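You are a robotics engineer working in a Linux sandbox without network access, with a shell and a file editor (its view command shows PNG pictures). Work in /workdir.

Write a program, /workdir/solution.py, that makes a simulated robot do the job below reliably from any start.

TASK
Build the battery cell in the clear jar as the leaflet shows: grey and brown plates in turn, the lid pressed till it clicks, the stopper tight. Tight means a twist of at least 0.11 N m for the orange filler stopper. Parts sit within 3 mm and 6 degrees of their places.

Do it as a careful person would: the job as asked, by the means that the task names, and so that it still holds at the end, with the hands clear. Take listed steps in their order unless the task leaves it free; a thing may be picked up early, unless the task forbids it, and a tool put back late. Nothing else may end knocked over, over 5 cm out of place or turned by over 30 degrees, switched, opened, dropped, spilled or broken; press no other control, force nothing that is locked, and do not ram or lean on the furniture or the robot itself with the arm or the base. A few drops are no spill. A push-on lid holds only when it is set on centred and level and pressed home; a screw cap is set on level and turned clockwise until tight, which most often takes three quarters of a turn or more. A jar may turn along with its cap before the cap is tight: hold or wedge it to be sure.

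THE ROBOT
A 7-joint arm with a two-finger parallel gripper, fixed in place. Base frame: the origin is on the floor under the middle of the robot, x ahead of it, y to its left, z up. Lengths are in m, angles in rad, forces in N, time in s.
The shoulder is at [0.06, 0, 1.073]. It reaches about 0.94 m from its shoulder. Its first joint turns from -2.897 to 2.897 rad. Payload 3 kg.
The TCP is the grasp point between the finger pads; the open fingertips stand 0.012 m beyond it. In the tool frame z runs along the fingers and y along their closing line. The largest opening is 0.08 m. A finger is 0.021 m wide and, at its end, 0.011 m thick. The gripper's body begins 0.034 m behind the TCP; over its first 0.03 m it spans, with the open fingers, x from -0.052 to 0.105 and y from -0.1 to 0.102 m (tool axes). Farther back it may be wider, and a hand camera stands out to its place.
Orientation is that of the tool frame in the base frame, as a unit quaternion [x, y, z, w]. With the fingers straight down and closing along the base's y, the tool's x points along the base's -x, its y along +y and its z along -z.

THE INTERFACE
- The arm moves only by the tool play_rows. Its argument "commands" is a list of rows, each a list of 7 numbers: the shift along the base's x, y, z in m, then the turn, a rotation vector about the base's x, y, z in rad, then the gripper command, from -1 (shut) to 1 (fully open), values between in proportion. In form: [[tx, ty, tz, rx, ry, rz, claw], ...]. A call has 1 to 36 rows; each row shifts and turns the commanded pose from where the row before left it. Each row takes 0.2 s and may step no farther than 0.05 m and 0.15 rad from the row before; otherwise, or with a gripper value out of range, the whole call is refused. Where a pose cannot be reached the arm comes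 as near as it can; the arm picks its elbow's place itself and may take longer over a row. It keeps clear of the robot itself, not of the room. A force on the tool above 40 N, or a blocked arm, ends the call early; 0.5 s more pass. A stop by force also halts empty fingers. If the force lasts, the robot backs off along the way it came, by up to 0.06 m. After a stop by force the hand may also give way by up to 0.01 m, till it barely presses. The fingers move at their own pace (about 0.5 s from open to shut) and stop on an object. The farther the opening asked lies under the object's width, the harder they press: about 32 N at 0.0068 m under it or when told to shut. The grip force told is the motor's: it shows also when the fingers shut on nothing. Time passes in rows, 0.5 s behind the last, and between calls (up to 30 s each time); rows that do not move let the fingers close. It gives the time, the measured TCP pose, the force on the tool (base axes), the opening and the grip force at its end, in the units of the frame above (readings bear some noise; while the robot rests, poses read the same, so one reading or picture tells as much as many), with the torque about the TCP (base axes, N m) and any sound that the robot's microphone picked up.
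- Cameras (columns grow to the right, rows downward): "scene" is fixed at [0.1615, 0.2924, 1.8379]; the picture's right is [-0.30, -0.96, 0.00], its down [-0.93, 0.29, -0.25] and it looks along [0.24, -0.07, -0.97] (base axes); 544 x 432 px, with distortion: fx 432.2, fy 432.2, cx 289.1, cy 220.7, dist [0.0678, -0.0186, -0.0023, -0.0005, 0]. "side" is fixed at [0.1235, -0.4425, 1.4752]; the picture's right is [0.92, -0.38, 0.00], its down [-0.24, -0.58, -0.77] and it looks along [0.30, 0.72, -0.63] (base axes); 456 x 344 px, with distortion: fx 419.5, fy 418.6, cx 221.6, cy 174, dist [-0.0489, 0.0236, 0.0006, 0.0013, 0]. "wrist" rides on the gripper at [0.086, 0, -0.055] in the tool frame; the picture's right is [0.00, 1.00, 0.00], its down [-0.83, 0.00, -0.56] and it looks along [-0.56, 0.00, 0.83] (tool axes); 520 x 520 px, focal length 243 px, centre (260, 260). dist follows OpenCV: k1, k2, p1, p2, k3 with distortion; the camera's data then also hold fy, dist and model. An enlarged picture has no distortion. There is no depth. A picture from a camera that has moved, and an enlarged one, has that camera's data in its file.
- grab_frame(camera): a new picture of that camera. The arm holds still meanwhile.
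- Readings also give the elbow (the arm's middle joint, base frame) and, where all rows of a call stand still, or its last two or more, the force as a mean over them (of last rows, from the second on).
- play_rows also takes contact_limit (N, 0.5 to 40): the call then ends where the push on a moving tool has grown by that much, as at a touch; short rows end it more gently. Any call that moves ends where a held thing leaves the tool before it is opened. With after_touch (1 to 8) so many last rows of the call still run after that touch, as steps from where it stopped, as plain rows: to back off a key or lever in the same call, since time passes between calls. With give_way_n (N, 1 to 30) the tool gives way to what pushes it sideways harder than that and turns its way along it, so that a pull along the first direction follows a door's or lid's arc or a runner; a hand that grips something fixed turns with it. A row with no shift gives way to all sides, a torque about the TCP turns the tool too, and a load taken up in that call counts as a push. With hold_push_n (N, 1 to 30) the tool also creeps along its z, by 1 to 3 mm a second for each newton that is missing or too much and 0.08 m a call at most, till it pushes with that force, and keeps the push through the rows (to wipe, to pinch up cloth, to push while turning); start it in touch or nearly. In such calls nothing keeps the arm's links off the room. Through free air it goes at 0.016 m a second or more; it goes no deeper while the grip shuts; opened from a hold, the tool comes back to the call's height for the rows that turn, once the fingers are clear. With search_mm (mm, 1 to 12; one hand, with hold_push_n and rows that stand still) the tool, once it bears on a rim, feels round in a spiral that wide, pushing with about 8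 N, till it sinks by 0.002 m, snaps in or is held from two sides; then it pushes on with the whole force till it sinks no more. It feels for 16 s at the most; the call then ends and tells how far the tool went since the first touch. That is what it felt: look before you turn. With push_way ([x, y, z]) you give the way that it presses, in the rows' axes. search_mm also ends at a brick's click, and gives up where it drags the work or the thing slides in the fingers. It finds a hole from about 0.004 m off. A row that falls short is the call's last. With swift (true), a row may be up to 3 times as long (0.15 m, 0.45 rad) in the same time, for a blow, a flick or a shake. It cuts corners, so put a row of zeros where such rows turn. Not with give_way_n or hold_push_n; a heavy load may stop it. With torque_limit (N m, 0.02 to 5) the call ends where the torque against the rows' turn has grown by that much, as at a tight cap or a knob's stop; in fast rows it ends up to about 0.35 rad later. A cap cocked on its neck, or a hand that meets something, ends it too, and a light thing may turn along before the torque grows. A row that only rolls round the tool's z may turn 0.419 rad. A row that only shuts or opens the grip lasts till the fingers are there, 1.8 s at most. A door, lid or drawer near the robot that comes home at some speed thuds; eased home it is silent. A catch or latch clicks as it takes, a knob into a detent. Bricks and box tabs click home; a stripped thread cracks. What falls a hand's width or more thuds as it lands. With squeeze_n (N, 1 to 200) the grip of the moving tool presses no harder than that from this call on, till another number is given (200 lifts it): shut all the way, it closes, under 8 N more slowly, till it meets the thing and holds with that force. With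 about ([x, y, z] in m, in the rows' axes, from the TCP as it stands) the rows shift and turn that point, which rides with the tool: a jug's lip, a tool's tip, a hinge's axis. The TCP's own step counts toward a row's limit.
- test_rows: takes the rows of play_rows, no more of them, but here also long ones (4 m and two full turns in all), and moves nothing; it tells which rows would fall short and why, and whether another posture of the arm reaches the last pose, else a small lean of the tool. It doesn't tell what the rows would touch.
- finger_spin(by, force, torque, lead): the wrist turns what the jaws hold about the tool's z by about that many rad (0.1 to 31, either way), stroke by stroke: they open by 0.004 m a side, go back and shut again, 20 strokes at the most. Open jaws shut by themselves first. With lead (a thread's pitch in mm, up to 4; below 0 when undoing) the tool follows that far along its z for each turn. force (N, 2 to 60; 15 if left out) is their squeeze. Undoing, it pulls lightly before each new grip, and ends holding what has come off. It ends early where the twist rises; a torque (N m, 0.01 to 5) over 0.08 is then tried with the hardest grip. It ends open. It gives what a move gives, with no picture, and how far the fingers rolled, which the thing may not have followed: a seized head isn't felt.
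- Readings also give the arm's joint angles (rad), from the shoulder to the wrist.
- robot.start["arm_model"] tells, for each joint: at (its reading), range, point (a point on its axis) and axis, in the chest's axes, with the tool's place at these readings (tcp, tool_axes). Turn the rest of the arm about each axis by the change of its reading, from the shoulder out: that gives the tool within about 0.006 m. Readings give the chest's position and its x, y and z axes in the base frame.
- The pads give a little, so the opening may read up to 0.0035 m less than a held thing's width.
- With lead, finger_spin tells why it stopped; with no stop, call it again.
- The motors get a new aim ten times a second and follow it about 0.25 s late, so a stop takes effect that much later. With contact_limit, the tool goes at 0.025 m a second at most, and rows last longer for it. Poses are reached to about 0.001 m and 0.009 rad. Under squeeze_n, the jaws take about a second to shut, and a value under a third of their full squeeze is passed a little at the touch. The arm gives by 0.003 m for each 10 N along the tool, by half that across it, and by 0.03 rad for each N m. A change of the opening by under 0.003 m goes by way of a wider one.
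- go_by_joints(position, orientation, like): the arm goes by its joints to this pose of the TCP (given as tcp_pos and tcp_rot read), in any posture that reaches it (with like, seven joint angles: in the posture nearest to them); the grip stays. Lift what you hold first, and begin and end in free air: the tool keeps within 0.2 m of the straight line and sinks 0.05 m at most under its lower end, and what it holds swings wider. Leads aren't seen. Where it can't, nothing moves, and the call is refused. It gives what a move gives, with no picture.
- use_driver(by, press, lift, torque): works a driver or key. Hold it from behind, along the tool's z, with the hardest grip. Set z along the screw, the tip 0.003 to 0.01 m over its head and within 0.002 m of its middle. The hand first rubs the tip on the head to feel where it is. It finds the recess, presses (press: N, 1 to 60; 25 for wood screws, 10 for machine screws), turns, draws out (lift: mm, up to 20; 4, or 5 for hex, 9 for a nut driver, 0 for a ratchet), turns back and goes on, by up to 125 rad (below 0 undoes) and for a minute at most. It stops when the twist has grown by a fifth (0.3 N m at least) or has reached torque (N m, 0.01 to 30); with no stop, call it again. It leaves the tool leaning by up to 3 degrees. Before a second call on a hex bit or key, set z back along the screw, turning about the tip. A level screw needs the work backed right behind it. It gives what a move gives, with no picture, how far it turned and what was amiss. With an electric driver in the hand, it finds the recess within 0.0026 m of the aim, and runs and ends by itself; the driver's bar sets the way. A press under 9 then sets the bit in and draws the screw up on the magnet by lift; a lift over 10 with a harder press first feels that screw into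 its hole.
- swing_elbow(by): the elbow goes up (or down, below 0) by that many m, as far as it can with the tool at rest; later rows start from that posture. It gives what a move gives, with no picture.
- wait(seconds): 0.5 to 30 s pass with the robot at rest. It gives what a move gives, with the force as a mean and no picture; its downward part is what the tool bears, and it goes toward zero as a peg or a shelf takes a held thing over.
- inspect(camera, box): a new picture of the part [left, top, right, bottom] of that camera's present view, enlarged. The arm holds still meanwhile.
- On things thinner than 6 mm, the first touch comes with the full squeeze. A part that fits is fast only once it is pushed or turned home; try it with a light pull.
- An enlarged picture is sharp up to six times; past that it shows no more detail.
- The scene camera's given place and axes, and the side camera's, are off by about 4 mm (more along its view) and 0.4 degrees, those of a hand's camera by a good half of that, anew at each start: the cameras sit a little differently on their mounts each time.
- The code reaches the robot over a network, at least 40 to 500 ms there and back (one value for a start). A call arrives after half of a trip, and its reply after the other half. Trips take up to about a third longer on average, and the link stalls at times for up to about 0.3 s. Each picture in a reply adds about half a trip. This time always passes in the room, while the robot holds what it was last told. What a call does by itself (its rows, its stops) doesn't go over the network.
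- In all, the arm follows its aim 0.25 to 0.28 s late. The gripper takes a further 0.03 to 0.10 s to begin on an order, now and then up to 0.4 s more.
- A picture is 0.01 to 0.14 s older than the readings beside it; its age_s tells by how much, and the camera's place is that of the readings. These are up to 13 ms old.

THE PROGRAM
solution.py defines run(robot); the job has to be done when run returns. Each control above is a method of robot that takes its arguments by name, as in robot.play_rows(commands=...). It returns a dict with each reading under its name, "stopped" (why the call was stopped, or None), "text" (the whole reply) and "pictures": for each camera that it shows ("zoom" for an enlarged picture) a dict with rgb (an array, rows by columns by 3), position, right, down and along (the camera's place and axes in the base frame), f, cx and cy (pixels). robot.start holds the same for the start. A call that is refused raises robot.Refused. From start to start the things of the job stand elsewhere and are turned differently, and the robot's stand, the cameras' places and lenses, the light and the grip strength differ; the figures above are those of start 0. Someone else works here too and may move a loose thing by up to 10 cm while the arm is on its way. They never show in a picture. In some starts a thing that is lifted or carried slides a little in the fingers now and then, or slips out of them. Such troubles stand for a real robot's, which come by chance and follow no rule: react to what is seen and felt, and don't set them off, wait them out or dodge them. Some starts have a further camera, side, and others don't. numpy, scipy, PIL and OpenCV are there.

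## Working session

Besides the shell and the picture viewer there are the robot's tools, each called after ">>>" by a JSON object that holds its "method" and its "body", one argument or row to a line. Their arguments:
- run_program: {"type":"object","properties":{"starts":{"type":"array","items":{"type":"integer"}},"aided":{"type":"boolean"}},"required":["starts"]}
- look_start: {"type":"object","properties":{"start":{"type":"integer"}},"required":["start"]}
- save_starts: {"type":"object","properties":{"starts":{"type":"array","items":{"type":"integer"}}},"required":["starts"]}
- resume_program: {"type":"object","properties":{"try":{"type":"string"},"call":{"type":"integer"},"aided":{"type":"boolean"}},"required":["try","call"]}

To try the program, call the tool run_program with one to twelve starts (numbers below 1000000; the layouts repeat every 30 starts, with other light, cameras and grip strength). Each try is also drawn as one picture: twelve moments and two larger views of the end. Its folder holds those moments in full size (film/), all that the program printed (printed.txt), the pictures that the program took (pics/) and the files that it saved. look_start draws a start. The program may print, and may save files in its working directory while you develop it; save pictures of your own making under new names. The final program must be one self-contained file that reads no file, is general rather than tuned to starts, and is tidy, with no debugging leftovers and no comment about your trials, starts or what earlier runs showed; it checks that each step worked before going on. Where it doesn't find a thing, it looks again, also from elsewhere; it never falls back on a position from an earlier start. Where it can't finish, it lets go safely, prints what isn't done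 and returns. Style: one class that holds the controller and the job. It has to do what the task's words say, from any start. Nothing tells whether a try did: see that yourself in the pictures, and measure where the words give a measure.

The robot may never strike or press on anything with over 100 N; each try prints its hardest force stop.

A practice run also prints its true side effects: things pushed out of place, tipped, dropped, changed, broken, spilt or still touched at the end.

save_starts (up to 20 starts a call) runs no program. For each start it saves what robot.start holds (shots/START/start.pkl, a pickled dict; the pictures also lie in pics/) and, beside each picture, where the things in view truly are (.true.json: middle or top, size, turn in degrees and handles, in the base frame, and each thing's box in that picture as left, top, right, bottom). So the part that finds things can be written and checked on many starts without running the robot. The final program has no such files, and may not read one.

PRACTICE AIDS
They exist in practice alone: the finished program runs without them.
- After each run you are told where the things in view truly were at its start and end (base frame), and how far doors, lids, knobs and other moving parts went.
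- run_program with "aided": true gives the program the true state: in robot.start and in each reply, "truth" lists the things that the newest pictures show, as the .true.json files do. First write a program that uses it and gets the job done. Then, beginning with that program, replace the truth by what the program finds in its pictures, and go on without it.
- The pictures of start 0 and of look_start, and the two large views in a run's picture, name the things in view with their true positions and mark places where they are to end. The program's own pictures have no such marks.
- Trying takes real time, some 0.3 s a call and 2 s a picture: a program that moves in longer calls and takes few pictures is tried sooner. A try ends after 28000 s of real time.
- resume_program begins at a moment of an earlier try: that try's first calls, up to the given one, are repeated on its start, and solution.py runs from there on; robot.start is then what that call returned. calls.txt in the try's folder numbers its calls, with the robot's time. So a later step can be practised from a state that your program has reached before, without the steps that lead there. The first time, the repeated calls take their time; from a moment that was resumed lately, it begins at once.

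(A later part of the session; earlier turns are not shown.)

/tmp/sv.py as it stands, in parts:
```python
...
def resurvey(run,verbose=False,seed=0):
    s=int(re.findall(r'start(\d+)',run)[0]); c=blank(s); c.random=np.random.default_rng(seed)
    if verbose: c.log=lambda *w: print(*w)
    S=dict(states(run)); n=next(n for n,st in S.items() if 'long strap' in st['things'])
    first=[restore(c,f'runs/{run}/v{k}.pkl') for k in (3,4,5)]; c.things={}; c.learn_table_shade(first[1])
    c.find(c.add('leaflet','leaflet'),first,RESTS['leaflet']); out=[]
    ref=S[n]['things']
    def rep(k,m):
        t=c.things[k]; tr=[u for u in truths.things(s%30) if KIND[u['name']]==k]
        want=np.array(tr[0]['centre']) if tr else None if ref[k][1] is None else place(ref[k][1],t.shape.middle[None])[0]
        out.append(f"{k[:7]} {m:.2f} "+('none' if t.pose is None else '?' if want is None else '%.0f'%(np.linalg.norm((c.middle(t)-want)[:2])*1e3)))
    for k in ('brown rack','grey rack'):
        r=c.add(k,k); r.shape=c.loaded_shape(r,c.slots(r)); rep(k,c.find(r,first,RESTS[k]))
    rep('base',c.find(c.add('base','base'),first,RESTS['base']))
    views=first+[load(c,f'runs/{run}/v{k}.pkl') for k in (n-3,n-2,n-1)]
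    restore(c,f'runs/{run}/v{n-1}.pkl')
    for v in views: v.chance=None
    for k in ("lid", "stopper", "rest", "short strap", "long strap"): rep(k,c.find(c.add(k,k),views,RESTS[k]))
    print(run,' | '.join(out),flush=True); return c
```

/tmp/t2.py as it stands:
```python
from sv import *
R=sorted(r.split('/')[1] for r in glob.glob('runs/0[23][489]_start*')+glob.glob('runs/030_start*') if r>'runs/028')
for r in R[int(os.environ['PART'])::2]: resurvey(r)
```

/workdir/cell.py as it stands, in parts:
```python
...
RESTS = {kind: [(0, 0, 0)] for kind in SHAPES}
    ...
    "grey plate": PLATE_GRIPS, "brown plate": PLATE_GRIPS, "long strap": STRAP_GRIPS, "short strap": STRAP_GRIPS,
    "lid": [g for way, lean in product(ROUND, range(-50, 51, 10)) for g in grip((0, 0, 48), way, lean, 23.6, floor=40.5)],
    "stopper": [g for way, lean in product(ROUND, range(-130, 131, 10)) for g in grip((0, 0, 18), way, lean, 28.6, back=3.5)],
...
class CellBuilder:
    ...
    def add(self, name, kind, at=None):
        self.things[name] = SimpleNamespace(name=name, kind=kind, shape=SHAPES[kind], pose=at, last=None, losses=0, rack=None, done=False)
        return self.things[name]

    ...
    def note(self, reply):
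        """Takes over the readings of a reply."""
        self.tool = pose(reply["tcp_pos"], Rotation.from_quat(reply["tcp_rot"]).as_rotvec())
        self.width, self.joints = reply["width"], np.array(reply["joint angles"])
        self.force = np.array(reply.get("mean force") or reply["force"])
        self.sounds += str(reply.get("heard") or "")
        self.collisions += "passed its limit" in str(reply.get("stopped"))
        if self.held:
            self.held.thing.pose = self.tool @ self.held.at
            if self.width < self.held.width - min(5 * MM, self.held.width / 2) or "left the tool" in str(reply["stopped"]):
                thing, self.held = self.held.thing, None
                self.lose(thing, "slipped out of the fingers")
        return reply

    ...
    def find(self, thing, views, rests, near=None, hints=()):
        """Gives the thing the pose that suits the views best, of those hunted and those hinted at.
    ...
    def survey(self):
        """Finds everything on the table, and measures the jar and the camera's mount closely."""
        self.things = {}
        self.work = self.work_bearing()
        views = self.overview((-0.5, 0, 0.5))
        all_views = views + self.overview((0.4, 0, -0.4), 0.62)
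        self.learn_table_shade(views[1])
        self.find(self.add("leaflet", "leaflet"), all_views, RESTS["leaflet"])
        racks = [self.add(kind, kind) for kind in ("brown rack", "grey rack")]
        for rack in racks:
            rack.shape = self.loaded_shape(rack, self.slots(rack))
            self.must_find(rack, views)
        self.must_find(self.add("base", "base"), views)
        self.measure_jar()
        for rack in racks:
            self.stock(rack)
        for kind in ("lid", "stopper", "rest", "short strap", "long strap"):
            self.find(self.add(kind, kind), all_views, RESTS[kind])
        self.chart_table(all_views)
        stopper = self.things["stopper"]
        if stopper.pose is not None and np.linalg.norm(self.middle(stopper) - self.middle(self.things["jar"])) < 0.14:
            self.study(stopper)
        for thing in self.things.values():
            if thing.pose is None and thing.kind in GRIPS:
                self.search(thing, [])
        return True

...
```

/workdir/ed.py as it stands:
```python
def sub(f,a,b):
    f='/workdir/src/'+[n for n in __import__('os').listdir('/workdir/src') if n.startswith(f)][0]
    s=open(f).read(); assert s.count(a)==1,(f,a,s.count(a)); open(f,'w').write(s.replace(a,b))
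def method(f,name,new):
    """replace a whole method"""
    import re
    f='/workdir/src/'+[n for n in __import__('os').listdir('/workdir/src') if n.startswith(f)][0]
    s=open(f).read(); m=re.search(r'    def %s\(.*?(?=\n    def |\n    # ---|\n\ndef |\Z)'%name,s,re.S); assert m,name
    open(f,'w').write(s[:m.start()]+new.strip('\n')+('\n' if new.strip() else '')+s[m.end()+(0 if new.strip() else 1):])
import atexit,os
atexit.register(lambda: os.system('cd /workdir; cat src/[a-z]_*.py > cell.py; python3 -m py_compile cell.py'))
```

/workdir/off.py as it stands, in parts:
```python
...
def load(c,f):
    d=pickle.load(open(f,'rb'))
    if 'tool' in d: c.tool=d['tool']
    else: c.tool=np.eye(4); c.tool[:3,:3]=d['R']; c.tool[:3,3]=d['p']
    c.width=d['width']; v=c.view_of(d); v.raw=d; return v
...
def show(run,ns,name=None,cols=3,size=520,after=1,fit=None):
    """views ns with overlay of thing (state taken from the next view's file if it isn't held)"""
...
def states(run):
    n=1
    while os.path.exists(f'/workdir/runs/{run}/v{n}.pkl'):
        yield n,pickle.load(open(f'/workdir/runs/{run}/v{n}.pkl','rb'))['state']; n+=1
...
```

View /tmp/a.png

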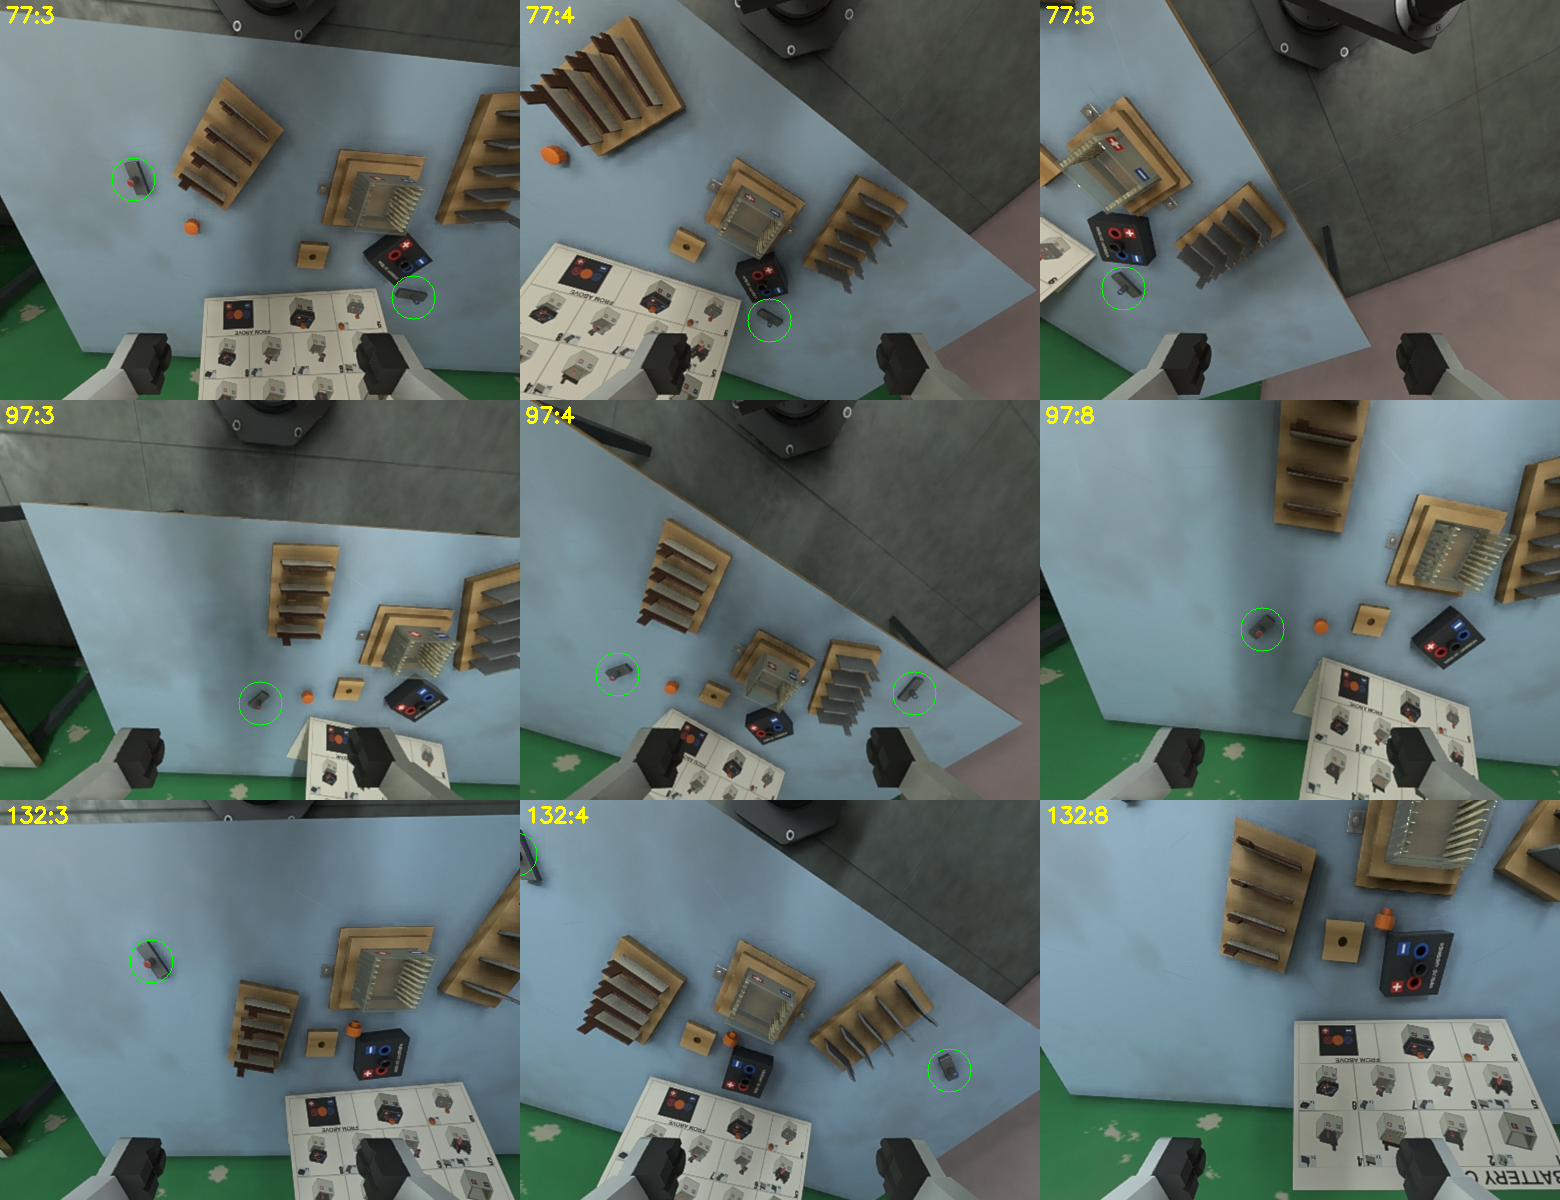

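```bash
cd /workdir; cat > /tmp/t.py <<'E'
from ed import *
sub('e','''        for kind in ("lid", "stopper", "rest", "short strap", "long strap"):
            self.find(self.add(kind, kind), all_views, RESTS[kind])
''','''        loose = [self.add(kind, kind) for kind in ("lid", "stopper", "rest", "long strap", "short strap")]
        for thing in loose * 2:  # each is easier to tell once the others are known
            self.find(thing, all_views, RESTS[thing.kind], hints=[] if thing.pose is None else [thing.pose])
''')
s=open('sv.py').read()
s=s.replace('''    for k in ("lid", "stopper", "rest", "short strap", "long strap"): rep(k,c.find(c.add(k,k),views,RESTS[k]))
''','''    loose=[c.add(k,k) for k in ("lid", "stopper", "rest", "long strap", "short strap")]
    for i,t in enumerate(loose*2):
        m=c.find(t,views,RESTS[t.kind],hints=[] if t.pose is None else [t.pose])
        if i>4: rep(t.kind,m)
''')
s=s.replace('''    for k in ('brown rack','grey rack'):
        r=c.add''','''    for k in ('brown rack','grey rack')*(not os.environ.get('QUICK')):
        r=c.add''').replace("    rep('base',","    os.environ.get('QUICK') or rep('base',")
open('sv.py','w').write(s)
E
python3 - < /tmp/t.py; export QUICK=1
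(PART=0 python3 - < /tmp/t2.py > /tmp/s0.txt 2>&1 &) ; sleep 3; (PART=1 python3 - < /tmp/t2.py > /tmp/s1.txt 2>&1 &) ; sleep 570; cat /tmp/s?.txt | wc -l; grep -h "none\| [0-9][0-9]\+\( \|$\)\|Error" /tmp/s?.txt
```

```text
14
```

```bash
cd /workdir; grep -n "" runs/034_start126/calls.txt | awk -F: '1' | grep -E " 37[3-9]\.[0-9]| 380\." | cut -c1-260; head -3 runs/034_start126/calls.txt | cut -c1-200; grep -h "grip lid" runs/0{28,29,30,34}_start*/log.txt | awk '{print $4}' | sort | uniq -c | tr '\n' ';'; grep -l "passed its limit" runs/0{28,29,30,34}_start*/log.txt; grep -h -A1 "passed its limit" runs/0{28,29,30,34}_start*/log.txt | cut -c1-120
```

```text
209:209 373.7 s play_rows
210:210 373.7 s inspect
211:211 376.3 s play_rows
212:212 377.2 s play_rows
213:213 378.4 s play_rows
214:214 379.8 s play_rows
215:215 379.8 s inspect
1 3.9 s play_rows
2 4.0 s grab_frame
3 6.4 s play_rows
      1 0.0219;      5 0.0224;      4 0.0225;     10 0.0226;      6 0.0227;      3 0.0228;      3 0.0229;      1 0.023;      1 0.0234;      1 0.0235;      1 0.0237;      1 0.0238;      1 0.0239;      1 0.024;      3 0.0241;      1 0.0242;      1 0.0243;      1 0.0253;runs/034_start126/log.txt
[72|378] STOPPED stopped in row 1: the force on the tool passed its limit at 40 N (the readings are from after the stop)
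[72|378] grip lid 0.0253 [-1.4 -0.3 -0.2  0.  -0.2 -0. ]
```

```bash
cd /workdir; cat > /tmp/t.py <<'E'
from off import *
show('034_start126',(71,72,73),'lid')
S=dict(states('034_start126'))
for n in (72,73,74):
    d=pickle.load(open(f'runs/034_start126/v{n}.pkl','rb')); T=d['state']['things']['lid'][1]
    print(n,d['state']['table'],T[:3,3]*1e3,(np.linalg.inv(T)@d['tool'])[:3].round(4)*[1,1,1,1e3],d['width'])
E
python3 - < /tmp/t.py
```

```text
72 0.7393768456945562 [285.54 742.25 739.23] [[ 1.   0.   0.   0.9]
 [ 0.  -1.   0.  -1.3]
 [ 0.  -0.  -1.  83.2]] 0.0374
73 0.7393768456945562 [286.09 743.57 775.44] [[ 1.  -0.  -0.   1.2]
 [-0.  -1.   0.  -0. ]
 [-0.  -0.  -1.  53.8]] 0.0227
74 0.7393768456945562 [254.94 536.43 872.29] [[ 1.    0.   -0.01  1.3 ]
 [ 0.   -1.    0.   -0.1 ]
 [-0.01 -0.   -1.   53.9 ]] 0.0227
```

View /tmp/a.png

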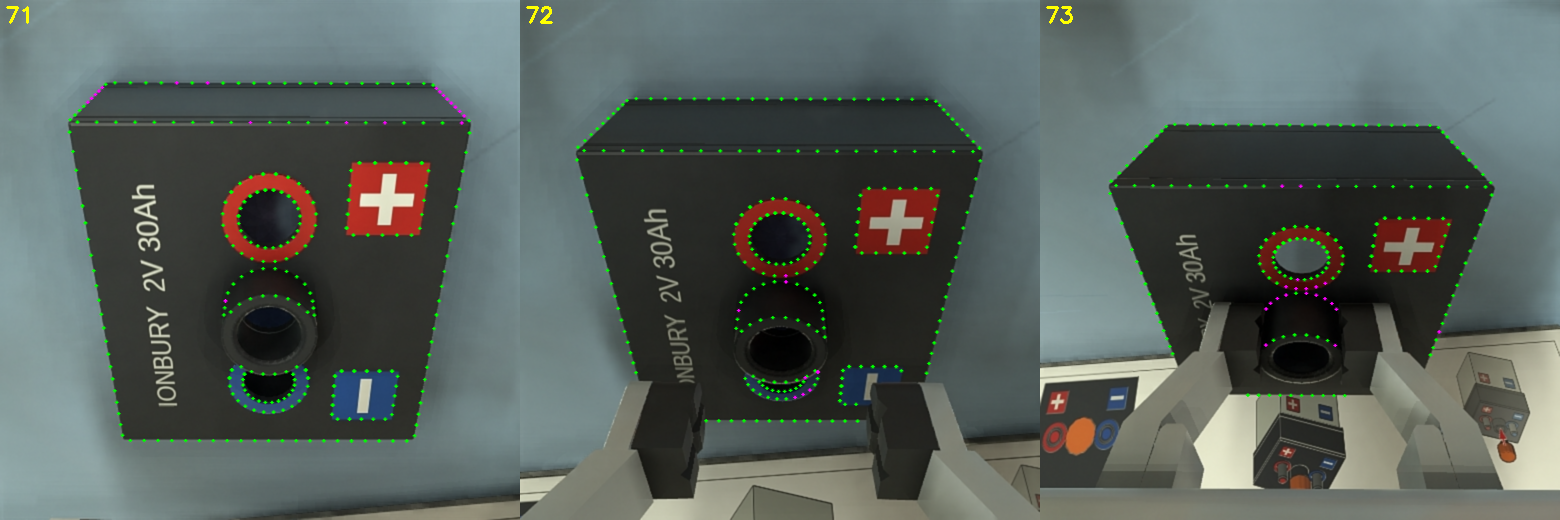

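```bash
cd /workdir; cat > /tmp/t.py <<'E'
from ed import *
sub('b','23.6, floor=40.5)]','23.6, floor=41.3)]')
E
python3 - < /tmp/t.py; sleep 560; cat /tmp/s?.txt | wc -l; grep -h "none\| [0-9][0-9]\+\( \|$\)\|Error" /tmp/s?.txt
```

```text
28
029_start97 leaf 0.71 | lid 0.52 4 | stopper 0.69 2 | rest 0.81 0 | long st 0.62 3 | short s 0.00 none
```

```bash
cd /workdir; sleep 400; cat /tmp/s?.txt | wc -l; grep -h "none\| [0-9][0-9]\+\( \|$\)\|Error" /tmp/s?.txt; cat /tmp/s?.txt | awk '{for(i=1;i<=NF;i++) if($i=="long") print $(i+2),$(i+3); }' | sort | head -4;  cat /tmp/s?.txt | awk '{for(i=1;i<=NF;i++) if($i=="short") print $(i+2),$(i+3); }' | sort | head -4
```

```text
36
029_start97 leaf 0.71 | lid 0.52 4 | stopper 0.69 2 | rest 0.81 0 | long st 0.62 3 | short s 0.00 none
0.50 5
0.51 3
0.56 5
0.57 2
0.00 none
0.56 2
0.59 1
0.59 1
```

```bash
cd /workdir; pkill -f "python3 -$"; cat src/[a-z]_*.py > cell.py
```

```text
(no output)
```

>>> {"method": "run_program", "body": {
  "starts": [125,132,130,131,133,134,136,137,139,153,155,162]
}}

```text
start 125: the program ran to its end; ended at 568 s after 257 calls; force stops 0; side effects: none; picture: runs/035_start125/film.png
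truly, at the start (base frame, m): grey negative plate middle [0.38, 0.384, 0.794], turned -82.0 degrees; grey negative plate middle [0.419, 0.39, 0.794], turned -82.0 degrees; grey negative plate middle [0.459, 0.396, 0.794], turned -82.0 degrees; grey negative plate middle [0.499, 0.401, 0.794], turned -82.0 degrees; grey negative plate middle [0.538, 0.407, 0.794], turned -82.0 degrees; long post strap middle [0.46, 0.53, 0.758], turned 96.0 degrees; brown positive plate middle [0.388, -0.046, 0.794], turned -56.0 degrees; brown positive plate middle [0.421, -0.024, 0.794], turned -56.0 degrees; brown positive plate middle [0.455, -0.002, 0.794], turned -56.0 degrees; brown positive plate middle [0.488, 0.02, 0.794], turned -56.0 degrees; short post strap middle [0.364, -0.239, 0.758], turned 142.0 degrees; black cell lid middle [0.633, -0.018, 0.767], turned -113.0 degrees; orange filler stopper middle [0.678, 0.219, 0.754], turned 171.0 degrees; grey plate board middle [0.459, 0.396, 0.753], turned -82.0 degrees; clear cell jar middle [0.46, 0.2, 0.792], turned -90.0 degrees
truly, at the end (base frame, m): grey negative plate middle [0.491, 0.201, 0.808], turned -90.0 degrees; grey negative plate middle [0.475, 0.201, 0.808], turned -90.0 degrees; grey negative plate middle [0.46, 0.2, 0.808], turned -90.0 degrees; grey negative plate middle [0.444, 0.2, 0.808], turned -90.0 degrees; grey negative plate middle [0.427, 0.201, 0.808], turned -90.0 degrees; long post strap middle [0.459, 0.226, 0.867], turned 90.0 degrees; brown positive plate middle [0.483, 0.201, 0.808], turned -90.0 degrees; brown positive plate middle [0.467, 0.201, 0.808], turned -90.0 degrees; brown positive plate middle [0.451, 0.201, 0.808], turned -90.0 degrees; brown positive plate middle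 [0.436, 0.201, 0.808], turned -90.0 degrees; short post strap middle [0.459, 0.176, 0.867], turned -90.0 degrees; black cell lid middle [0.459, 0.2, 0.854], turned -90.0 degrees; orange filler stopper middle [0.459, 0.2, 0.887], turned -163.0 degrees; clear cell jar middle [0.46, 0.2, 0.792], turned -90.0 degrees; vent rest middle [0.605, 0.12, 0.748], turned -90.0 degrees; brown plate board middle [0.437, -0.013, 0.753], turned -56.0 degrees

start 132: the program ran to its end; ended at 781 s after 320 calls; force stops 0; side effects: none; picture: runs/035_start132/film.png
truly, at the start (base frame, m): grey negative plate middle [0.382, 0.428, 0.794], turned -106.0 degrees; grey negative plate middle [0.421, 0.417, 0.794], turned -106.0 degrees; grey negative plate middle [0.459, 0.406, 0.794], turned -106.0 degrees; grey negative plate middle [0.497, 0.394, 0.794], turned -106.0 degrees; grey negative plate middle [0.536, 0.383, 0.794], turned -106.0 degrees; long post strap middle [0.464, 0.643, 0.758], turned -27.0 degrees; brown positive plate middle [0.558, 0.005, 0.794], turned -103.0 degrees; brown positive plate middle [0.597, -0.004, 0.794], turned -103.0 degrees; brown positive plate middle [0.636, -0.012, 0.794], turned -103.0 degrees; brown positive plate middle [0.675, -0.021, 0.794], turned -103.0 degrees; short post strap middle [0.486, -0.192, 0.758], turned 115.0 degrees; black cell lid middle [0.679, 0.244, 0.767], turned 8.0 degrees; orange filler stopper middle [0.618, 0.181, 0.754], turned -94.0 degrees; clear cell jar middle [0.51, 0.2, 0.792], turned -90.0 degrees; brown plate board middle [0.617, -0.008, 0.753], turned -103.0 degrees; vent rest middle [0.655, 0.12, 0.748], turned -90.0 degrees
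truly, at the end (base frame, m): grey negative plate middle [0.541, 0.201, 0.808], turned -90.0 degrees; grey negative plate middle [0.526, 0.2, 0.808], turned -90.0 degrees; grey negative plate middle [0.51, 0.2, 0.808], turned -90.0 degrees; grey negative plate middle [0.493, 0.2, 0.808], turned -90.0 degrees; grey negative plate middle [0.478, 0.2, 0.808], turned -90.0 degrees; long post strap middle [0.509, 0.225, 0.867], turned -90.0 degrees; brown positive plate middle [0.533, 0.201, 0.808], turned -90.0 degrees; brown positive plate middle [0.518, 0.201, 0.808], turned -90.0 degrees; brown positive plate middle [0.502, 0.2, 0.808], turned -90.0 degrees; brown positive plate middle [0.486, 0.2, 0.808], turned -90.0 degrees; short post strap middle [0.51, 0.175, 0.867], turned -89.0 degrees; black cell lid middle [0.509, 0.2, 0.853], turned -90.0 degrees; orange filler stopper middle [0.509, 0.2, 0.887], turned -81.0 degrees; clear cell jar middle [0.51, 0.2, 0.792], turned -90.0 degrees

start 130: the program ran to its end; ended at 617 s after 275 calls; force stops 0; side effects: none; picture: runs/035_start130/film.png
truly, at the start (base frame, m): grey negative plate middle [0.1, 0.545, 0.794], turned -31.0 degrees; grey negative plate middle [0.121, 0.579, 0.794], turned -31.0 degrees; grey negative plate middle [0.141, 0.613, 0.794], turned -31.0 degrees; grey negative plate middle [0.162, 0.648, 0.794], turned -31.0 degrees; grey negative plate middle [0.182, 0.682, 0.794], turned -31.0 degrees; long post strap middle [-0.044, 0.736, 0.758], turned -80.0 degrees; brown positive plate middle [0.369, 0.179, 0.794], turned -32.0 degrees; brown positive plate middle [0.39, 0.213, 0.794], turned -32.0 degrees; brown positive plate middle [0.411, 0.247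, 0.794], turned -32.0 degrees; brown positive plate middle [0.432, 0.28, 0.794], turned -32.0 degrees; short post strap middle [0.211, 0.326, 0.758], turned -178.0 degrees; black cell lid middle [0.466, 0.409, 0.767], turned 54.0 degrees; orange filler stopper middle [0.291, 0.592, 0.754], turned -80.0 degrees; grey plate board middle [0.141, 0.613, 0.753], turned -31.0 degrees; clear cell jar middle [0.255, 0.467, 0.792], turned -45.0 degrees
truly, at the end (base frame, m): grey negative plate middle [0.277, 0.489, 0.808], turned -45.0 degrees; grey negative plate middle [0.265, 0.477, 0.808], turned -45.0 degrees; grey negative plate middle [0.254, 0.466, 0.808], turned -45.0 degrees; grey negative plate middle [0.243, 0.455, 0.808], turned -45.0 degrees; grey negative plate middle [0.232, 0.444, 0.808], turned -45.0 degrees; long post strap middle [0.236, 0.484, 0.867], turned -45.0 degrees; brown positive plate middle [0.272, 0.483, 0.808], turned -45.0 degrees; brown positive plate middle [0.26, 0.472, 0.808], turned -45.0 degrees; brown positive plate middle [0.249, 0.46, 0.808], turned -45.0 degrees; brown positive plate middle [0.238, 0.449, 0.808], turned -45.0 degrees; short post strap middle [0.272, 0.448, 0.867], turned 135.0 degrees; black cell lid middle [0.254, 0.466, 0.854], turned -46.0 degrees; orange filler stopper middle [0.254, 0.466, 0.887], turned 21.0 degrees; clear cell jar middle [0.254, 0.466, 0.792], turned -45.0 degrees

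start 131: the program ran to its end; ended at 546 s after 242 calls; force stops 0; side effects: none; picture: runs/035_start131/film.png
truly, at the start (base frame, m): grey negative plate middle [0.452, -0.489, 0.794], turned -175.0 degrees; grey negative plate middle [0.455, -0.529, 0.794], turned -175.0 degrees; grey negative plate middle [0.459, -0.569, 0.794], turned -175.0 degrees; grey negative plate middle [0.462, -0.609, 0.794], turned -175.0 degrees; grey negative plate middle [0.465, -0.648, 0.794], turned -175.0 degrees; long post strap middle [0.217, -0.344, 0.758], turned -129.0 degrees; brown positive plate middle [0.043, -0.357, 0.794], turned 168.0 degrees; brown positive plate middle [0.035, -0.396, 0.794], turned 168.0 degrees; brown positive plate middle [0.027, -0.435, 0.794], turned 168.0 degrees; brown positive plate middle [0.019, -0.475, 0.794], turned 168.0 degrees; short post strap middle [-0.187, -0.478, 0.758], turned -112.0 degrees; black cell lid middle [0.325, -0.57, 0.767], turned 1.0 degrees; orange filler stopper middle [0.2, -0.601, 0.754], turned 92.0 degrees; clear cell jar middle [0.2, -0.46, 0.792], turned 180.0 degrees; grey plate board middle [0.459, -0.569, 0.753], turned -175.0 degrees
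truly, at the end (base frame, m): grey negative plate middle [0.2, -0.492, 0.808], turned 180.0 degrees; grey negative plate middle [0.2, -0.476, 0.808], turned 180.0 degrees; grey negative plate middle [0.2, -0.46, 0.808], turned 180.0 degrees; grey negative plate middle [0.201, -0.444, 0.808], turned 180.0 degrees; grey negative plate middle [0.201, -0.428, 0.808], turned 180.0 degrees; long post strap middle [0.225, -0.461, 0.867], turned 0.0 degrees; brown positive plate middle [0.2, -0.484, 0.808], turned 180.0 degrees; brown positive plate middle [0.2, -0.468, 0.808], turned 180.0 degrees; brown positive plate middle [0.2, -0.452, 0.808], turned 180.0 degrees; brown positive plate middle [0.2, -0.436, 0.808], turned 180.0 degrees; short post strap middle [0.175, -0.46, 0.867], turned 0.0 degrees; black cell lid middle [0.2, -0.46, 0.854], turned 180.0 degrees; orange filler stopper middle [0.2, -0.46, 0.887], turned 11.0 degrees; clear cell jar middle [0.2, -0.46, 0.792], turned 180.0 degrees; brown plate board middle [0.031, -0.416, 0.753], turned 168.0 degrees; vent rest middle [0.12, -0.605, 0.748], turned 180.0 degrees

start 133: the program ran to its end; ended at 530 s after 252 calls; force stops 0; side effects: none; picture: runs/035_start133/film.png
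truly, at the start (base frame, m): grey negative plate middle [0.397, 0.517, 0.794], turned -87.0 degrees; grey negative plate middle [0.437, 0.519, 0.794], turned -87.0 degrees; grey negative plate middle [0.477, 0.521, 0.794], turned -87.0 degrees; grey negative plate middle [0.517, 0.523, 0.794], turned -87.0 degrees; grey negative plate middle [0.557, 0.525, 0.794], turned -87.0 degrees; long post strap middle [0.518, 0.63, 0.758], turned -66.0 degrees; brown positive plate middle [0.432, 0.026, 0.794], turned -93.0 degrees; brown positive plate middle [0.472, 0.023, 0.794], turned -93.0 degrees; brown positive plate middle [0.512, 0.021, 0.794], turned -93.0 degrees; brown positive plate middle [0.552, 0.019, 0.794], turned -93.0 degrees; short post strap middle [0.407, 0.181, 0.758], turned -149.0 degrees; black cell lid middle [0.666, 0.506, 0.767], turned 180.0 degrees; orange filler stopper middle [0.699, 0.079, 0.754], turned -94.0 degrees; clear cell jar middle [0.51, 0.3, 0.792], turned -90.0 degrees; grey plate board middle [0.477, 0.521, 0.753], turned -87.0 degrees
truly, at the end (base frame, m): grey negative plate middle [0.542, 0.3, 0.808], turned -90.0 degrees; grey negative plate middle [0.526, 0.299, 0.808], turned -90.0 degrees; grey negative plate middle [0.509, 0.299, 0.808], turned -90.0 degrees; grey negative plate middle [0.494, 0.299, 0.808], turned -90.0 degrees; grey negative plate middle [0.477, 0.299, 0.808], turned -90.0 degrees; long post strap middle [0.51, 0.324, 0.867], turned -90.0 degrees; brown positive plate middle [0.533, 0.299, 0.808], turned -90.0 degrees; brown positive plate middle [0.518, 0.299, 0.808], turned -90.0 degrees; brown positive plate middle [0.502, 0.3, 0.808], turned -90.0 degrees; brown positive plate middle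 [0.485, 0.3, 0.808], turned -90.0 degrees; short post strap middle [0.51, 0.275, 0.867], turned -91.0 degrees; black cell lid middle [0.51, 0.3, 0.854], turned -90.0 degrees; orange filler stopper middle [0.51, 0.3, 0.887], turned -50.0 degrees; clear cell jar middle [0.51, 0.3, 0.792], turned -90.0 degrees

start 134: the program ran to its end; ended at 662 s after 269 calls; force stops 0; side effects: none; picture: runs/035_start134/film.png
truly, at the start (base frame, m): grey negative plate middle [0.076, 0.69, 0.794], turned -55.0 degrees; grey negative plate middle [0.109, 0.713, 0.794], turned -55.0 degrees; grey negative plate middle [0.141, 0.736, 0.794], turned -55.0 degrees; grey negative plate middle [0.174, 0.758, 0.794], turned -55.0 degrees; grey negative plate middle [0.207, 0.781, 0.794], turned -55.0 degrees; long post strap middle [-0.017, 0.826, 0.758], turned -35.0 degrees; brown positive plate middle [0.433, 0.27, 0.794], turned -58.0 degrees; brown positive plate middle [0.467, 0.291, 0.794], turned -58.0 degrees; brown positive plate middle [0.501, 0.312, 0.794], turned -58.0 degrees; brown positive plate middle [0.535, 0.333, 0.794], turned -58.0 degrees; short post strap middle [0.518, 0.468, 0.758], turned -99.0 degrees; black cell lid middle [0.293, 0.683, 0.767], turned 37.0 degrees; orange filler stopper middle [0.142, 0.479, 0.754], turned -51.0 degrees; brown plate board middle [0.484, 0.302, 0.753], turned -58.0 degrees; clear cell jar middle [0.29, 0.502, 0.792], turned -45.0 degrees; vent rest middle [0.449, 0.548, 0.748], turned -45.0 degrees
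truly, at the end (base frame, m): grey negative plate middle [0.313, 0.524, 0.808], turned -45.0 degrees; grey negative plate middle [0.301, 0.513, 0.808], turned -46.0 degrees; grey negative plate middle [0.29, 0.502, 0.808], turned -46.0 degrees; grey negative plate middle [0.279, 0.491, 0.808], turned -45.0 degrees; grey negative plate middle [0.267, 0.48, 0.808], turned -45.0 degrees; long post strap middle [0.273, 0.52, 0.867], turned -46.0 degrees; brown positive plate middle [0.307, 0.519, 0.808], turned -46.0 degrees; brown positive plate middle [0.296, 0.508, 0.808], turned -45.0 degrees; brown positive plate middle [0.284, 0.496, 0.808], turned -45.0 degrees; brown positive plate middle [0.273, 0.485, 0.808], turned -46.0 degrees; short post strap middle [0.309, 0.484, 0.867], turned -46.0 degrees; black cell lid middle [0.29, 0.502, 0.854], turned -46.0 degrees; orange filler stopper middle [0.29, 0.502, 0.887], turned 31.0 degrees; clear cell jar middle [0.29, 0.502, 0.792], turned -46.0 degrees

start 136: the program ran to its end; ended at 691 s after 307 calls; force stops 0; side effects: none; picture: runs/035_start136/film.png
truly, at the start (base frame, m): grey negative plate middle [0.079, 0.593, 0.794], turned -44.0 degrees; grey negative plate middle [0.107, 0.622, 0.794], turned -44.0 degrees; grey negative plate middle [0.135, 0.65, 0.794], turned -44.0 degrees; grey negative plate middle [0.163, 0.679, 0.794], turned -44.0 degrees; grey negative plate middle [0.191, 0.707, 0.794], turned -44.0 degrees; long post strap middle [0.186, 0.346, 0.758], turned 75.0 degrees; brown positive plate middle [0.431, 0.285, 0.794], turned -63.0 degrees; brown positive plate middle [0.467, 0.303, 0.794], turned -63.0 degrees; brown positive plate middle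 [0.502, 0.322, 0.794], turned -63.0 degrees; brown positive plate middle [0.538, 0.34, 0.794], turned -63.0 degrees; short post strap middle [0.548, 0.14, 0.758], turned 105.0 degrees; black cell lid middle [0.057, 0.825, 0.767], turned 170.0 degrees; orange filler stopper middle [0.345, 0.37, 0.76], turned 99.0 degrees; brown plate board middle [0.485, 0.312, 0.753], turned -63.0 degrees; clear cell jar middle [0.29, 0.431, 0.792], turned -45.0 degrees
truly, at the end (base frame, m): grey negative plate middle [0.312, 0.454, 0.808], turned -45.0 degrees; grey negative plate middle [0.301, 0.442, 0.808], turned -45.0 degrees; grey negative plate middle [0.289, 0.431, 0.808], turned -45.0 degrees; grey negative plate middle [0.278, 0.42, 0.808], turned -45.0 degrees; grey negative plate middle [0.267, 0.409, 0.808], turned -45.0 degrees; long post strap middle [0.272, 0.449, 0.867], turned 135.0 degrees; brown positive plate middle [0.306, 0.448, 0.808], turned -45.0 degrees; brown positive plate middle [0.295, 0.437, 0.808], turned -45.0 degrees; brown positive plate middle [0.284, 0.426, 0.808], turned -45.0 degrees; brown positive plate middle [0.272, 0.415, 0.808], turned -45.0 degrees; short post strap middle [0.306, 0.413, 0.867], turned 135.0 degrees; black cell lid middle [0.29, 0.431, 0.854], turned -46.0 degrees; orange filler stopper middle [0.289, 0.431, 0.887], turned -25.0 degrees; clear cell jar middle [0.29, 0.431, 0.792], turned -45.0 degrees

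start 137: the program ran to its end; ended at 538 s after 261 calls; force stops 0; side effects: none; picture: runs/035_start137/film.png
truly, at the start (base frame, m): grey negative plate middle [-0.012, 0.526, 0.794], turned -37.0 degrees; grey negative plate middle [0.012, 0.558, 0.794], turned -37.0 degrees; grey negative plate middle [0.036, 0.59, 0.794], turned -37.0 degrees; grey negative plate middle [0.06, 0.622, 0.794], turned -37.0 degrees; grey negative plate middle [0.084, 0.654, 0.794], turned -37.0 degrees; long post strap middle [0.257, 0.805, 0.758], turned -142.0 degrees; brown positive plate middle [0.314, 0.264, 0.794], turned -77.0 degrees; brown positive plate middle [0.353, 0.272, 0.794], turned -77.0 degrees; brown positive plate middle [0.392, 0.281, 0.794], turned -77.0 degrees; brown positive plate middle [0.431, 0.29, 0.794], turned -77.0 degrees; short post strap middle [0.528, 0.205, 0.758], turned 146.0 degrees; black cell lid middle [0.239, 0.659, 0.767], turned -82.0 degrees; orange filler stopper middle [0.52, 0.331, 0.754], turned -42.0 degrees; brown plate board middle [0.372, 0.277, 0.753], turned -77.0 degrees; clear cell jar middle [0.219, 0.502, 0.792], turned -45.0 degrees; vent rest middle [0.378, 0.548, 0.748], turned -45.0 degrees
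truly, at the end (base frame, m): grey negative plate middle [0.242, 0.525, 0.808], turned -45.0 degrees; grey negative plate middle [0.23, 0.514, 0.808], turned -45.0 degrees; grey negative plate middle [0.219, 0.502, 0.808], turned -45.0 degrees; grey negative plate middle [0.208, 0.491, 0.808], turned -45.0 degrees; grey negative plate middle [0.196, 0.48, 0.808], turned -45.0 degrees; long post strap middle [0.201, 0.521, 0.867], turned -45.0 degrees; brown positive plate middle [0.235, 0.52, 0.808], turned -45.0 degrees; brown positive plate middle [0.224, 0.508, 0.808], turned -45.0 degrees; brown positive plate middle [0.213, 0.497, 0.808], turned -45.0 degrees; brown positive plate middle [0.201, 0.486, 0.808], turned -45.0 degrees; short post strap middle [0.236, 0.485, 0.867], turned 135.0 degrees; black cell lid middle [0.219, 0.503, 0.853], turned -45.0 degrees; orange filler stopper middle [0.219, 0.503, 0.887], turned 24.0 degrees; clear cell jar middle [0.219, 0.502, 0.792], turned -45.0 degrees; brown plate board middle [0.372, 0.277, 0.753], turned -77.0 degrees

start 139: the program ran to its end; ended at 717 s after 279 calls; force stops 0; side effects: none; picture: runs/035_start139/film.png
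truly, at the start (base frame, m): grey negative plate middle [0.064, 0.667, 0.794], turned -65.0 degrees; grey negative plate middle [0.1, 0.684, 0.794], turned -65.0 degrees; grey negative plate middle [0.137, 0.701, 0.794], turned -65.0 degrees; grey negative plate middle [0.173, 0.718, 0.794], turned -65.0 degrees; grey negative plate middle [0.209, 0.734, 0.794], turned -65.0 degrees; long post strap middle [-0.032, 0.614, 0.758], turned -52.0 degrees; brown positive plate middle [0.36, 0.264, 0.794], turned -38.0 degrees; brown positive plate middle [0.385, 0.295, 0.794], turned -38.0 degrees; brown positive plate middle [0.409, 0.326, 0.794], turned -38.0 degrees; brown positive plate middle [0.434, 0.358, 0.794], turned -38.0 degrees; short post strap middle [0.546, 0.515, 0.758], turned 6.0 degrees; black cell lid middle [0.358, 0.675, 0.767], turned -41.0 degrees; orange filler stopper middle [0.378, 0.583, 0.754], turned -48.0 degrees; brown plate board middle [0.397, 0.311, 0.753], turned -38.0 degrees; clear cell jar middle [0.29, 0.502, 0.792], turned -45.0 degrees; vent rest middle [0.449, 0.548, 0.748], turned -45.0 degrees
truly, at the end (base frame, m): grey negative plate middle [0.312, 0.525, 0.808], turned -45.0 degrees; grey negative plate middle [0.3, 0.514, 0.808], turned -45.0 degrees; grey negative plate middle [0.289, 0.503, 0.808], turned -45.0 degrees; grey negative plate middle [0.278, 0.491, 0.808], turned -45.0 degrees; grey negative plate middle [0.266, 0.48, 0.808], turned -45.0 degrees; long post strap middle [0.272, 0.521, 0.867], turned -45.0 degrees; brown positive plate middle [0.306, 0.519, 0.808], turned -45.0 degrees; brown positive plate middle [0.295, 0.508, 0.808], turned -45.0 degrees; brown positive plate middle [0.283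, 0.497, 0.808], turned -45.0 degrees; brown positive plate middle [0.272, 0.485, 0.808], turned -45.0 degrees; short post strap middle [0.307, 0.485, 0.867], turned -45.0 degrees; black cell lid middle [0.289, 0.502, 0.854], turned -45.0 degrees; orange filler stopper middle [0.289, 0.502, 0.887], turned -113.0 degrees; clear cell jar middle [0.289, 0.502, 0.792], turned -45.0 degrees; brown plate board middle [0.397, 0.311, 0.753], turned -38.0 degrees

start 153: the program ran to its end; ended at 546 s after 271 calls; force stops 0; side effects: none; picture: runs/035_start153/film.png
truly, at the start (base frame, m): grey negative plate middle [0.067, 0.592, 0.794], turned -42.0 degrees; grey negative plate middle [0.094, 0.621, 0.794], turned -42.0 degrees; grey negative plate middle [0.121, 0.651, 0.794], turned -42.0 degrees; grey negative plate middle [0.149, 0.68, 0.794], turned -42.0 degrees; grey negative plate middle [0.176, 0.71, 0.794], turned -42.0 degrees; long post strap middle [0.06, 0.807, 0.758], turned -53.0 degrees; brown positive plate middle [0.363, 0.276, 0.794], turned -48.0 degrees; brown positive plate middle [0.393, 0.303, 0.794], turned -48.0 degrees; brown positive plate middle [0.423, 0.329, 0.794], turned -48.0 degrees; brown positive plate middle [0.453, 0.356, 0.794], turned -48.0 degrees; short post strap middle [0.528, 0.484, 0.758], turned -111.0 degrees; black cell lid middle [0.254, 0.807, 0.767], turned 149.0 degrees; orange filler stopper middle [0.22, 0.427, 0.754], turned -90.0 degrees; clear cell jar middle [0.29, 0.502, 0.792], turned -45.0 degrees; grey plate board middle [0.121, 0.651, 0.753], turned -42.0 degrees
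truly, at the end (base frame, m): grey negative plate middle [0.313, 0.524, 0.808], turned -46.0 degrees; grey negative plate middle [0.301, 0.514, 0.808], turned -46.0 degrees; grey negative plate middle [0.29, 0.502, 0.808], turned -46.0 degrees; grey negative plate middle [0.278, 0.492, 0.808], turned -46.0 degrees; grey negative plate middle [0.267, 0.48, 0.808], turned -46.0 degrees; long post strap middle [0.272, 0.521, 0.867], turned -46.0 degrees; brown positive plate middle [0.307, 0.52, 0.808], turned -46.0 degrees; brown positive plate middle [0.296, 0.508, 0.808], turned -46.0 degrees; brown positive plate middle [0.284, 0.497, 0.808], turned -46.0 degrees; brown positive plate middle [0.272, 0.486, 0.808], turned -45.0 degrees; short post strap middle [0.307, 0.485, 0.867], turned -46.0 degrees; black cell lid middle [0.29, 0.502, 0.854], turned -46.0 degrees; orange filler stopper middle [0.29, 0.502, 0.887], turned -13.0 degrees; clear cell jar middle [0.29, 0.502, 0.792], turned -46.0 degrees; brown plate board middle [0.408, 0.316, 0.753], turned -48.0 degrees

start 155: the program ran to its end; ended at 512 s after 242 calls; force stops 0; side effects: none; picture: runs/035_start155/film.png
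truly, at the start (base frame, m): grey negative plate middle [0.38, 0.384, 0.794], turned -82.0 degrees; grey negative plate middle [0.419, 0.39, 0.794], turned -82.0 degrees; grey negative plate middle [0.459, 0.396, 0.794], turned -82.0 degrees; grey negative plate middle [0.499, 0.401, 0.794], turned -82.0 degrees; grey negative plate middle [0.538, 0.407, 0.794], turned -82.0 degrees; long post strap middle [0.46, 0.53, 0.758], turned 96.0 degrees; brown positive plate middle [0.388, -0.046, 0.794], turned -56.0 degrees; brown positive plate middle [0.421, -0.024, 0.794], turned -56.0 degrees; brown positive plate middle [0.455, -0.002, 0.794], turned -56.0 degrees; brown positive plate middle [0.488, 0.02, 0.794], turned -56.0 degrees; short post strap middle [0.364, -0.239, 0.758], turned 142.0 degrees; black cell lid middle [0.633, -0.018, 0.767], turned -113.0 degrees; orange filler stopper middle [0.678, 0.219, 0.754], turned 171.0 degrees; clear cell jar middle [0.46, 0.2, 0.792], turned -90.0 degrees; vent rest middle [0.605, 0.12, 0.748], turned -90.0 degrees; brown plate board middle [0.438, -0.013, 0.753], turned -56.0 degrees
truly, at the end (base frame, m): grey negative plate middle [0.491, 0.2, 0.808], turned -90.0 degrees; grey negative plate middle [0.476, 0.199, 0.808], turned -90.0 degrees; grey negative plate middle [0.459, 0.2, 0.808], turned -90.0 degrees; grey negative plate middle [0.443, 0.2, 0.808], turned -90.0 degrees; grey negative plate middle [0.428, 0.2, 0.808], turned -90.0 degrees; long post strap middle [0.46, 0.225, 0.867], turned 89.0 degrees; brown positive plate middle [0.483, 0.2, 0.808], turned -90.0 degrees; brown positive plate middle [0.468, 0.2, 0.808], turned -90.0 degrees; brown positive plate middle [0.452, 0.2, 0.808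], turned -90.0 degrees; brown positive plate middle [0.436, 0.2, 0.808], turned -90.0 degrees; short post strap middle [0.46, 0.175, 0.867], turned -91.0 degrees; black cell lid middle [0.46, 0.2, 0.854], turned -90.0 degrees; orange filler stopper middle [0.46, 0.2, 0.887], turned -139.0 degrees; clear cell jar middle [0.46, 0.2, 0.792], turned -90.0 degrees; vent rest middle [0.605, 0.12, 0.748], turned -90.0 degrees; brown plate board middle [0.438, -0.013, 0.753], turned -56.0 degrees

start 162: the program ran to its end; ended at 660 s after 316 calls; force stops 0; side effects: none; picture: runs/035_start162/film.png
truly, at the start (base frame, m): grey negative plate middle [0.382, 0.428, 0.794], turned -106.0 degrees; grey negative plate middle [0.421, 0.417, 0.794], turned -106.0 degrees; grey negative plate middle [0.459, 0.406, 0.794], turned -106.0 degrees; grey negative plate middle [0.497, 0.394, 0.794], turned -106.0 degrees; grey negative plate middle [0.536, 0.383, 0.794], turned -106.0 degrees; long post strap middle [0.464, 0.643, 0.758], turned -27.0 degrees; brown positive plate middle [0.558, 0.005, 0.794], turned -103.0 degrees; brown positive plate middle [0.597, -0.004, 0.794], turned -103.0 degrees; brown positive plate middle [0.636, -0.012, 0.794], turned -103.0 degrees; brown positive plate middle [0.675, -0.021, 0.794], turned -103.0 degrees; short post strap middle [0.486, -0.192, 0.758], turned 115.0 degrees; black cell lid middle [0.679, 0.244, 0.767], turned 8.0 degrees; orange filler stopper middle [0.618, 0.181, 0.754], turned -94.0 degrees; brown plate board middle [0.617, -0.008, 0.753], turned -103.0 degrees; clear cell jar middle [0.51, 0.2, 0.792], turned -90.0 degrees; vent rest middle [0.655, 0.12, 0.748], turned -90.0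 degrees
truly, at the end (base frame, m): grey negative plate middle [0.542, 0.201, 0.808], turned -90.0 degrees; grey negative plate middle [0.527, 0.201, 0.808], turned -90.0 degrees; grey negative plate middle [0.511, 0.201, 0.808], turned -90.0 degrees; grey negative plate middle [0.494, 0.201, 0.808], turned -90.0 degrees; grey negative plate middle [0.479, 0.201, 0.808], turned -90.0 degrees; long post strap middle [0.511, 0.225, 0.867], turned -90.0 degrees; brown positive plate middle [0.534, 0.2, 0.808], turned -90.0 degrees; brown positive plate middle [0.518, 0.2, 0.808], turned -90.0 degrees; brown positive plate middle [0.502, 0.2, 0.808], turned -90.0 degrees; brown positive plate middle [0.486, 0.2, 0.808], turned -90.0 degrees; short post strap middle [0.51, 0.175, 0.867], turned 89.0 degrees; black cell lid middle [0.51, 0.2, 0.854], turned -90.0 degrees; orange filler stopper middle [0.51, 0.2, 0.887], turned -147.0 degrees; clear cell jar middle [0.51, 0.2, 0.792], turned -90.0 degrees; vent rest middle [0.655, 0.12, 0.748], turned -90.0 degrees
```

```bash
cd /workdir; for d in runs/035_start*; do echo "${d#runs/035_start}: $(grep -h "Trying\|Giving\|Error\|could not\|built\|HEARD\|passed its" $d/log.txt | sed 's/Trying again, as the //; s/\[[0-9|]*\] HEARD //; s/ out of the fingers//' | cut -c1-70| tr '\n' ';') $(grep 'height' $d/log.txt | tail -1 | cut -d' ' -f3)"; done
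```

```text
125: snap;The cell is built.; 0.0477
130: snap;The cell is built.; 0.0475
131: snap;The cell is built.; 0.0477
132: short strap is not where it was.;snap;stopper did not stay where it was put.;The cell is built.; 0.0469
133: snap;The cell is built.; 0.0479
134: thud;lid slipped.;snap;The cell is built.; 0.0478
136: snap;The cell is built.; 0.0473
137: snap;pop;snap;The cell is built.; 0.0473
139: snap;The cell is built.; 0.047
153: snap;The cell is built.; 0.0473
155: snap;The cell is built.; 0.0477
162: snap;The cell is built.; 0.0478
```

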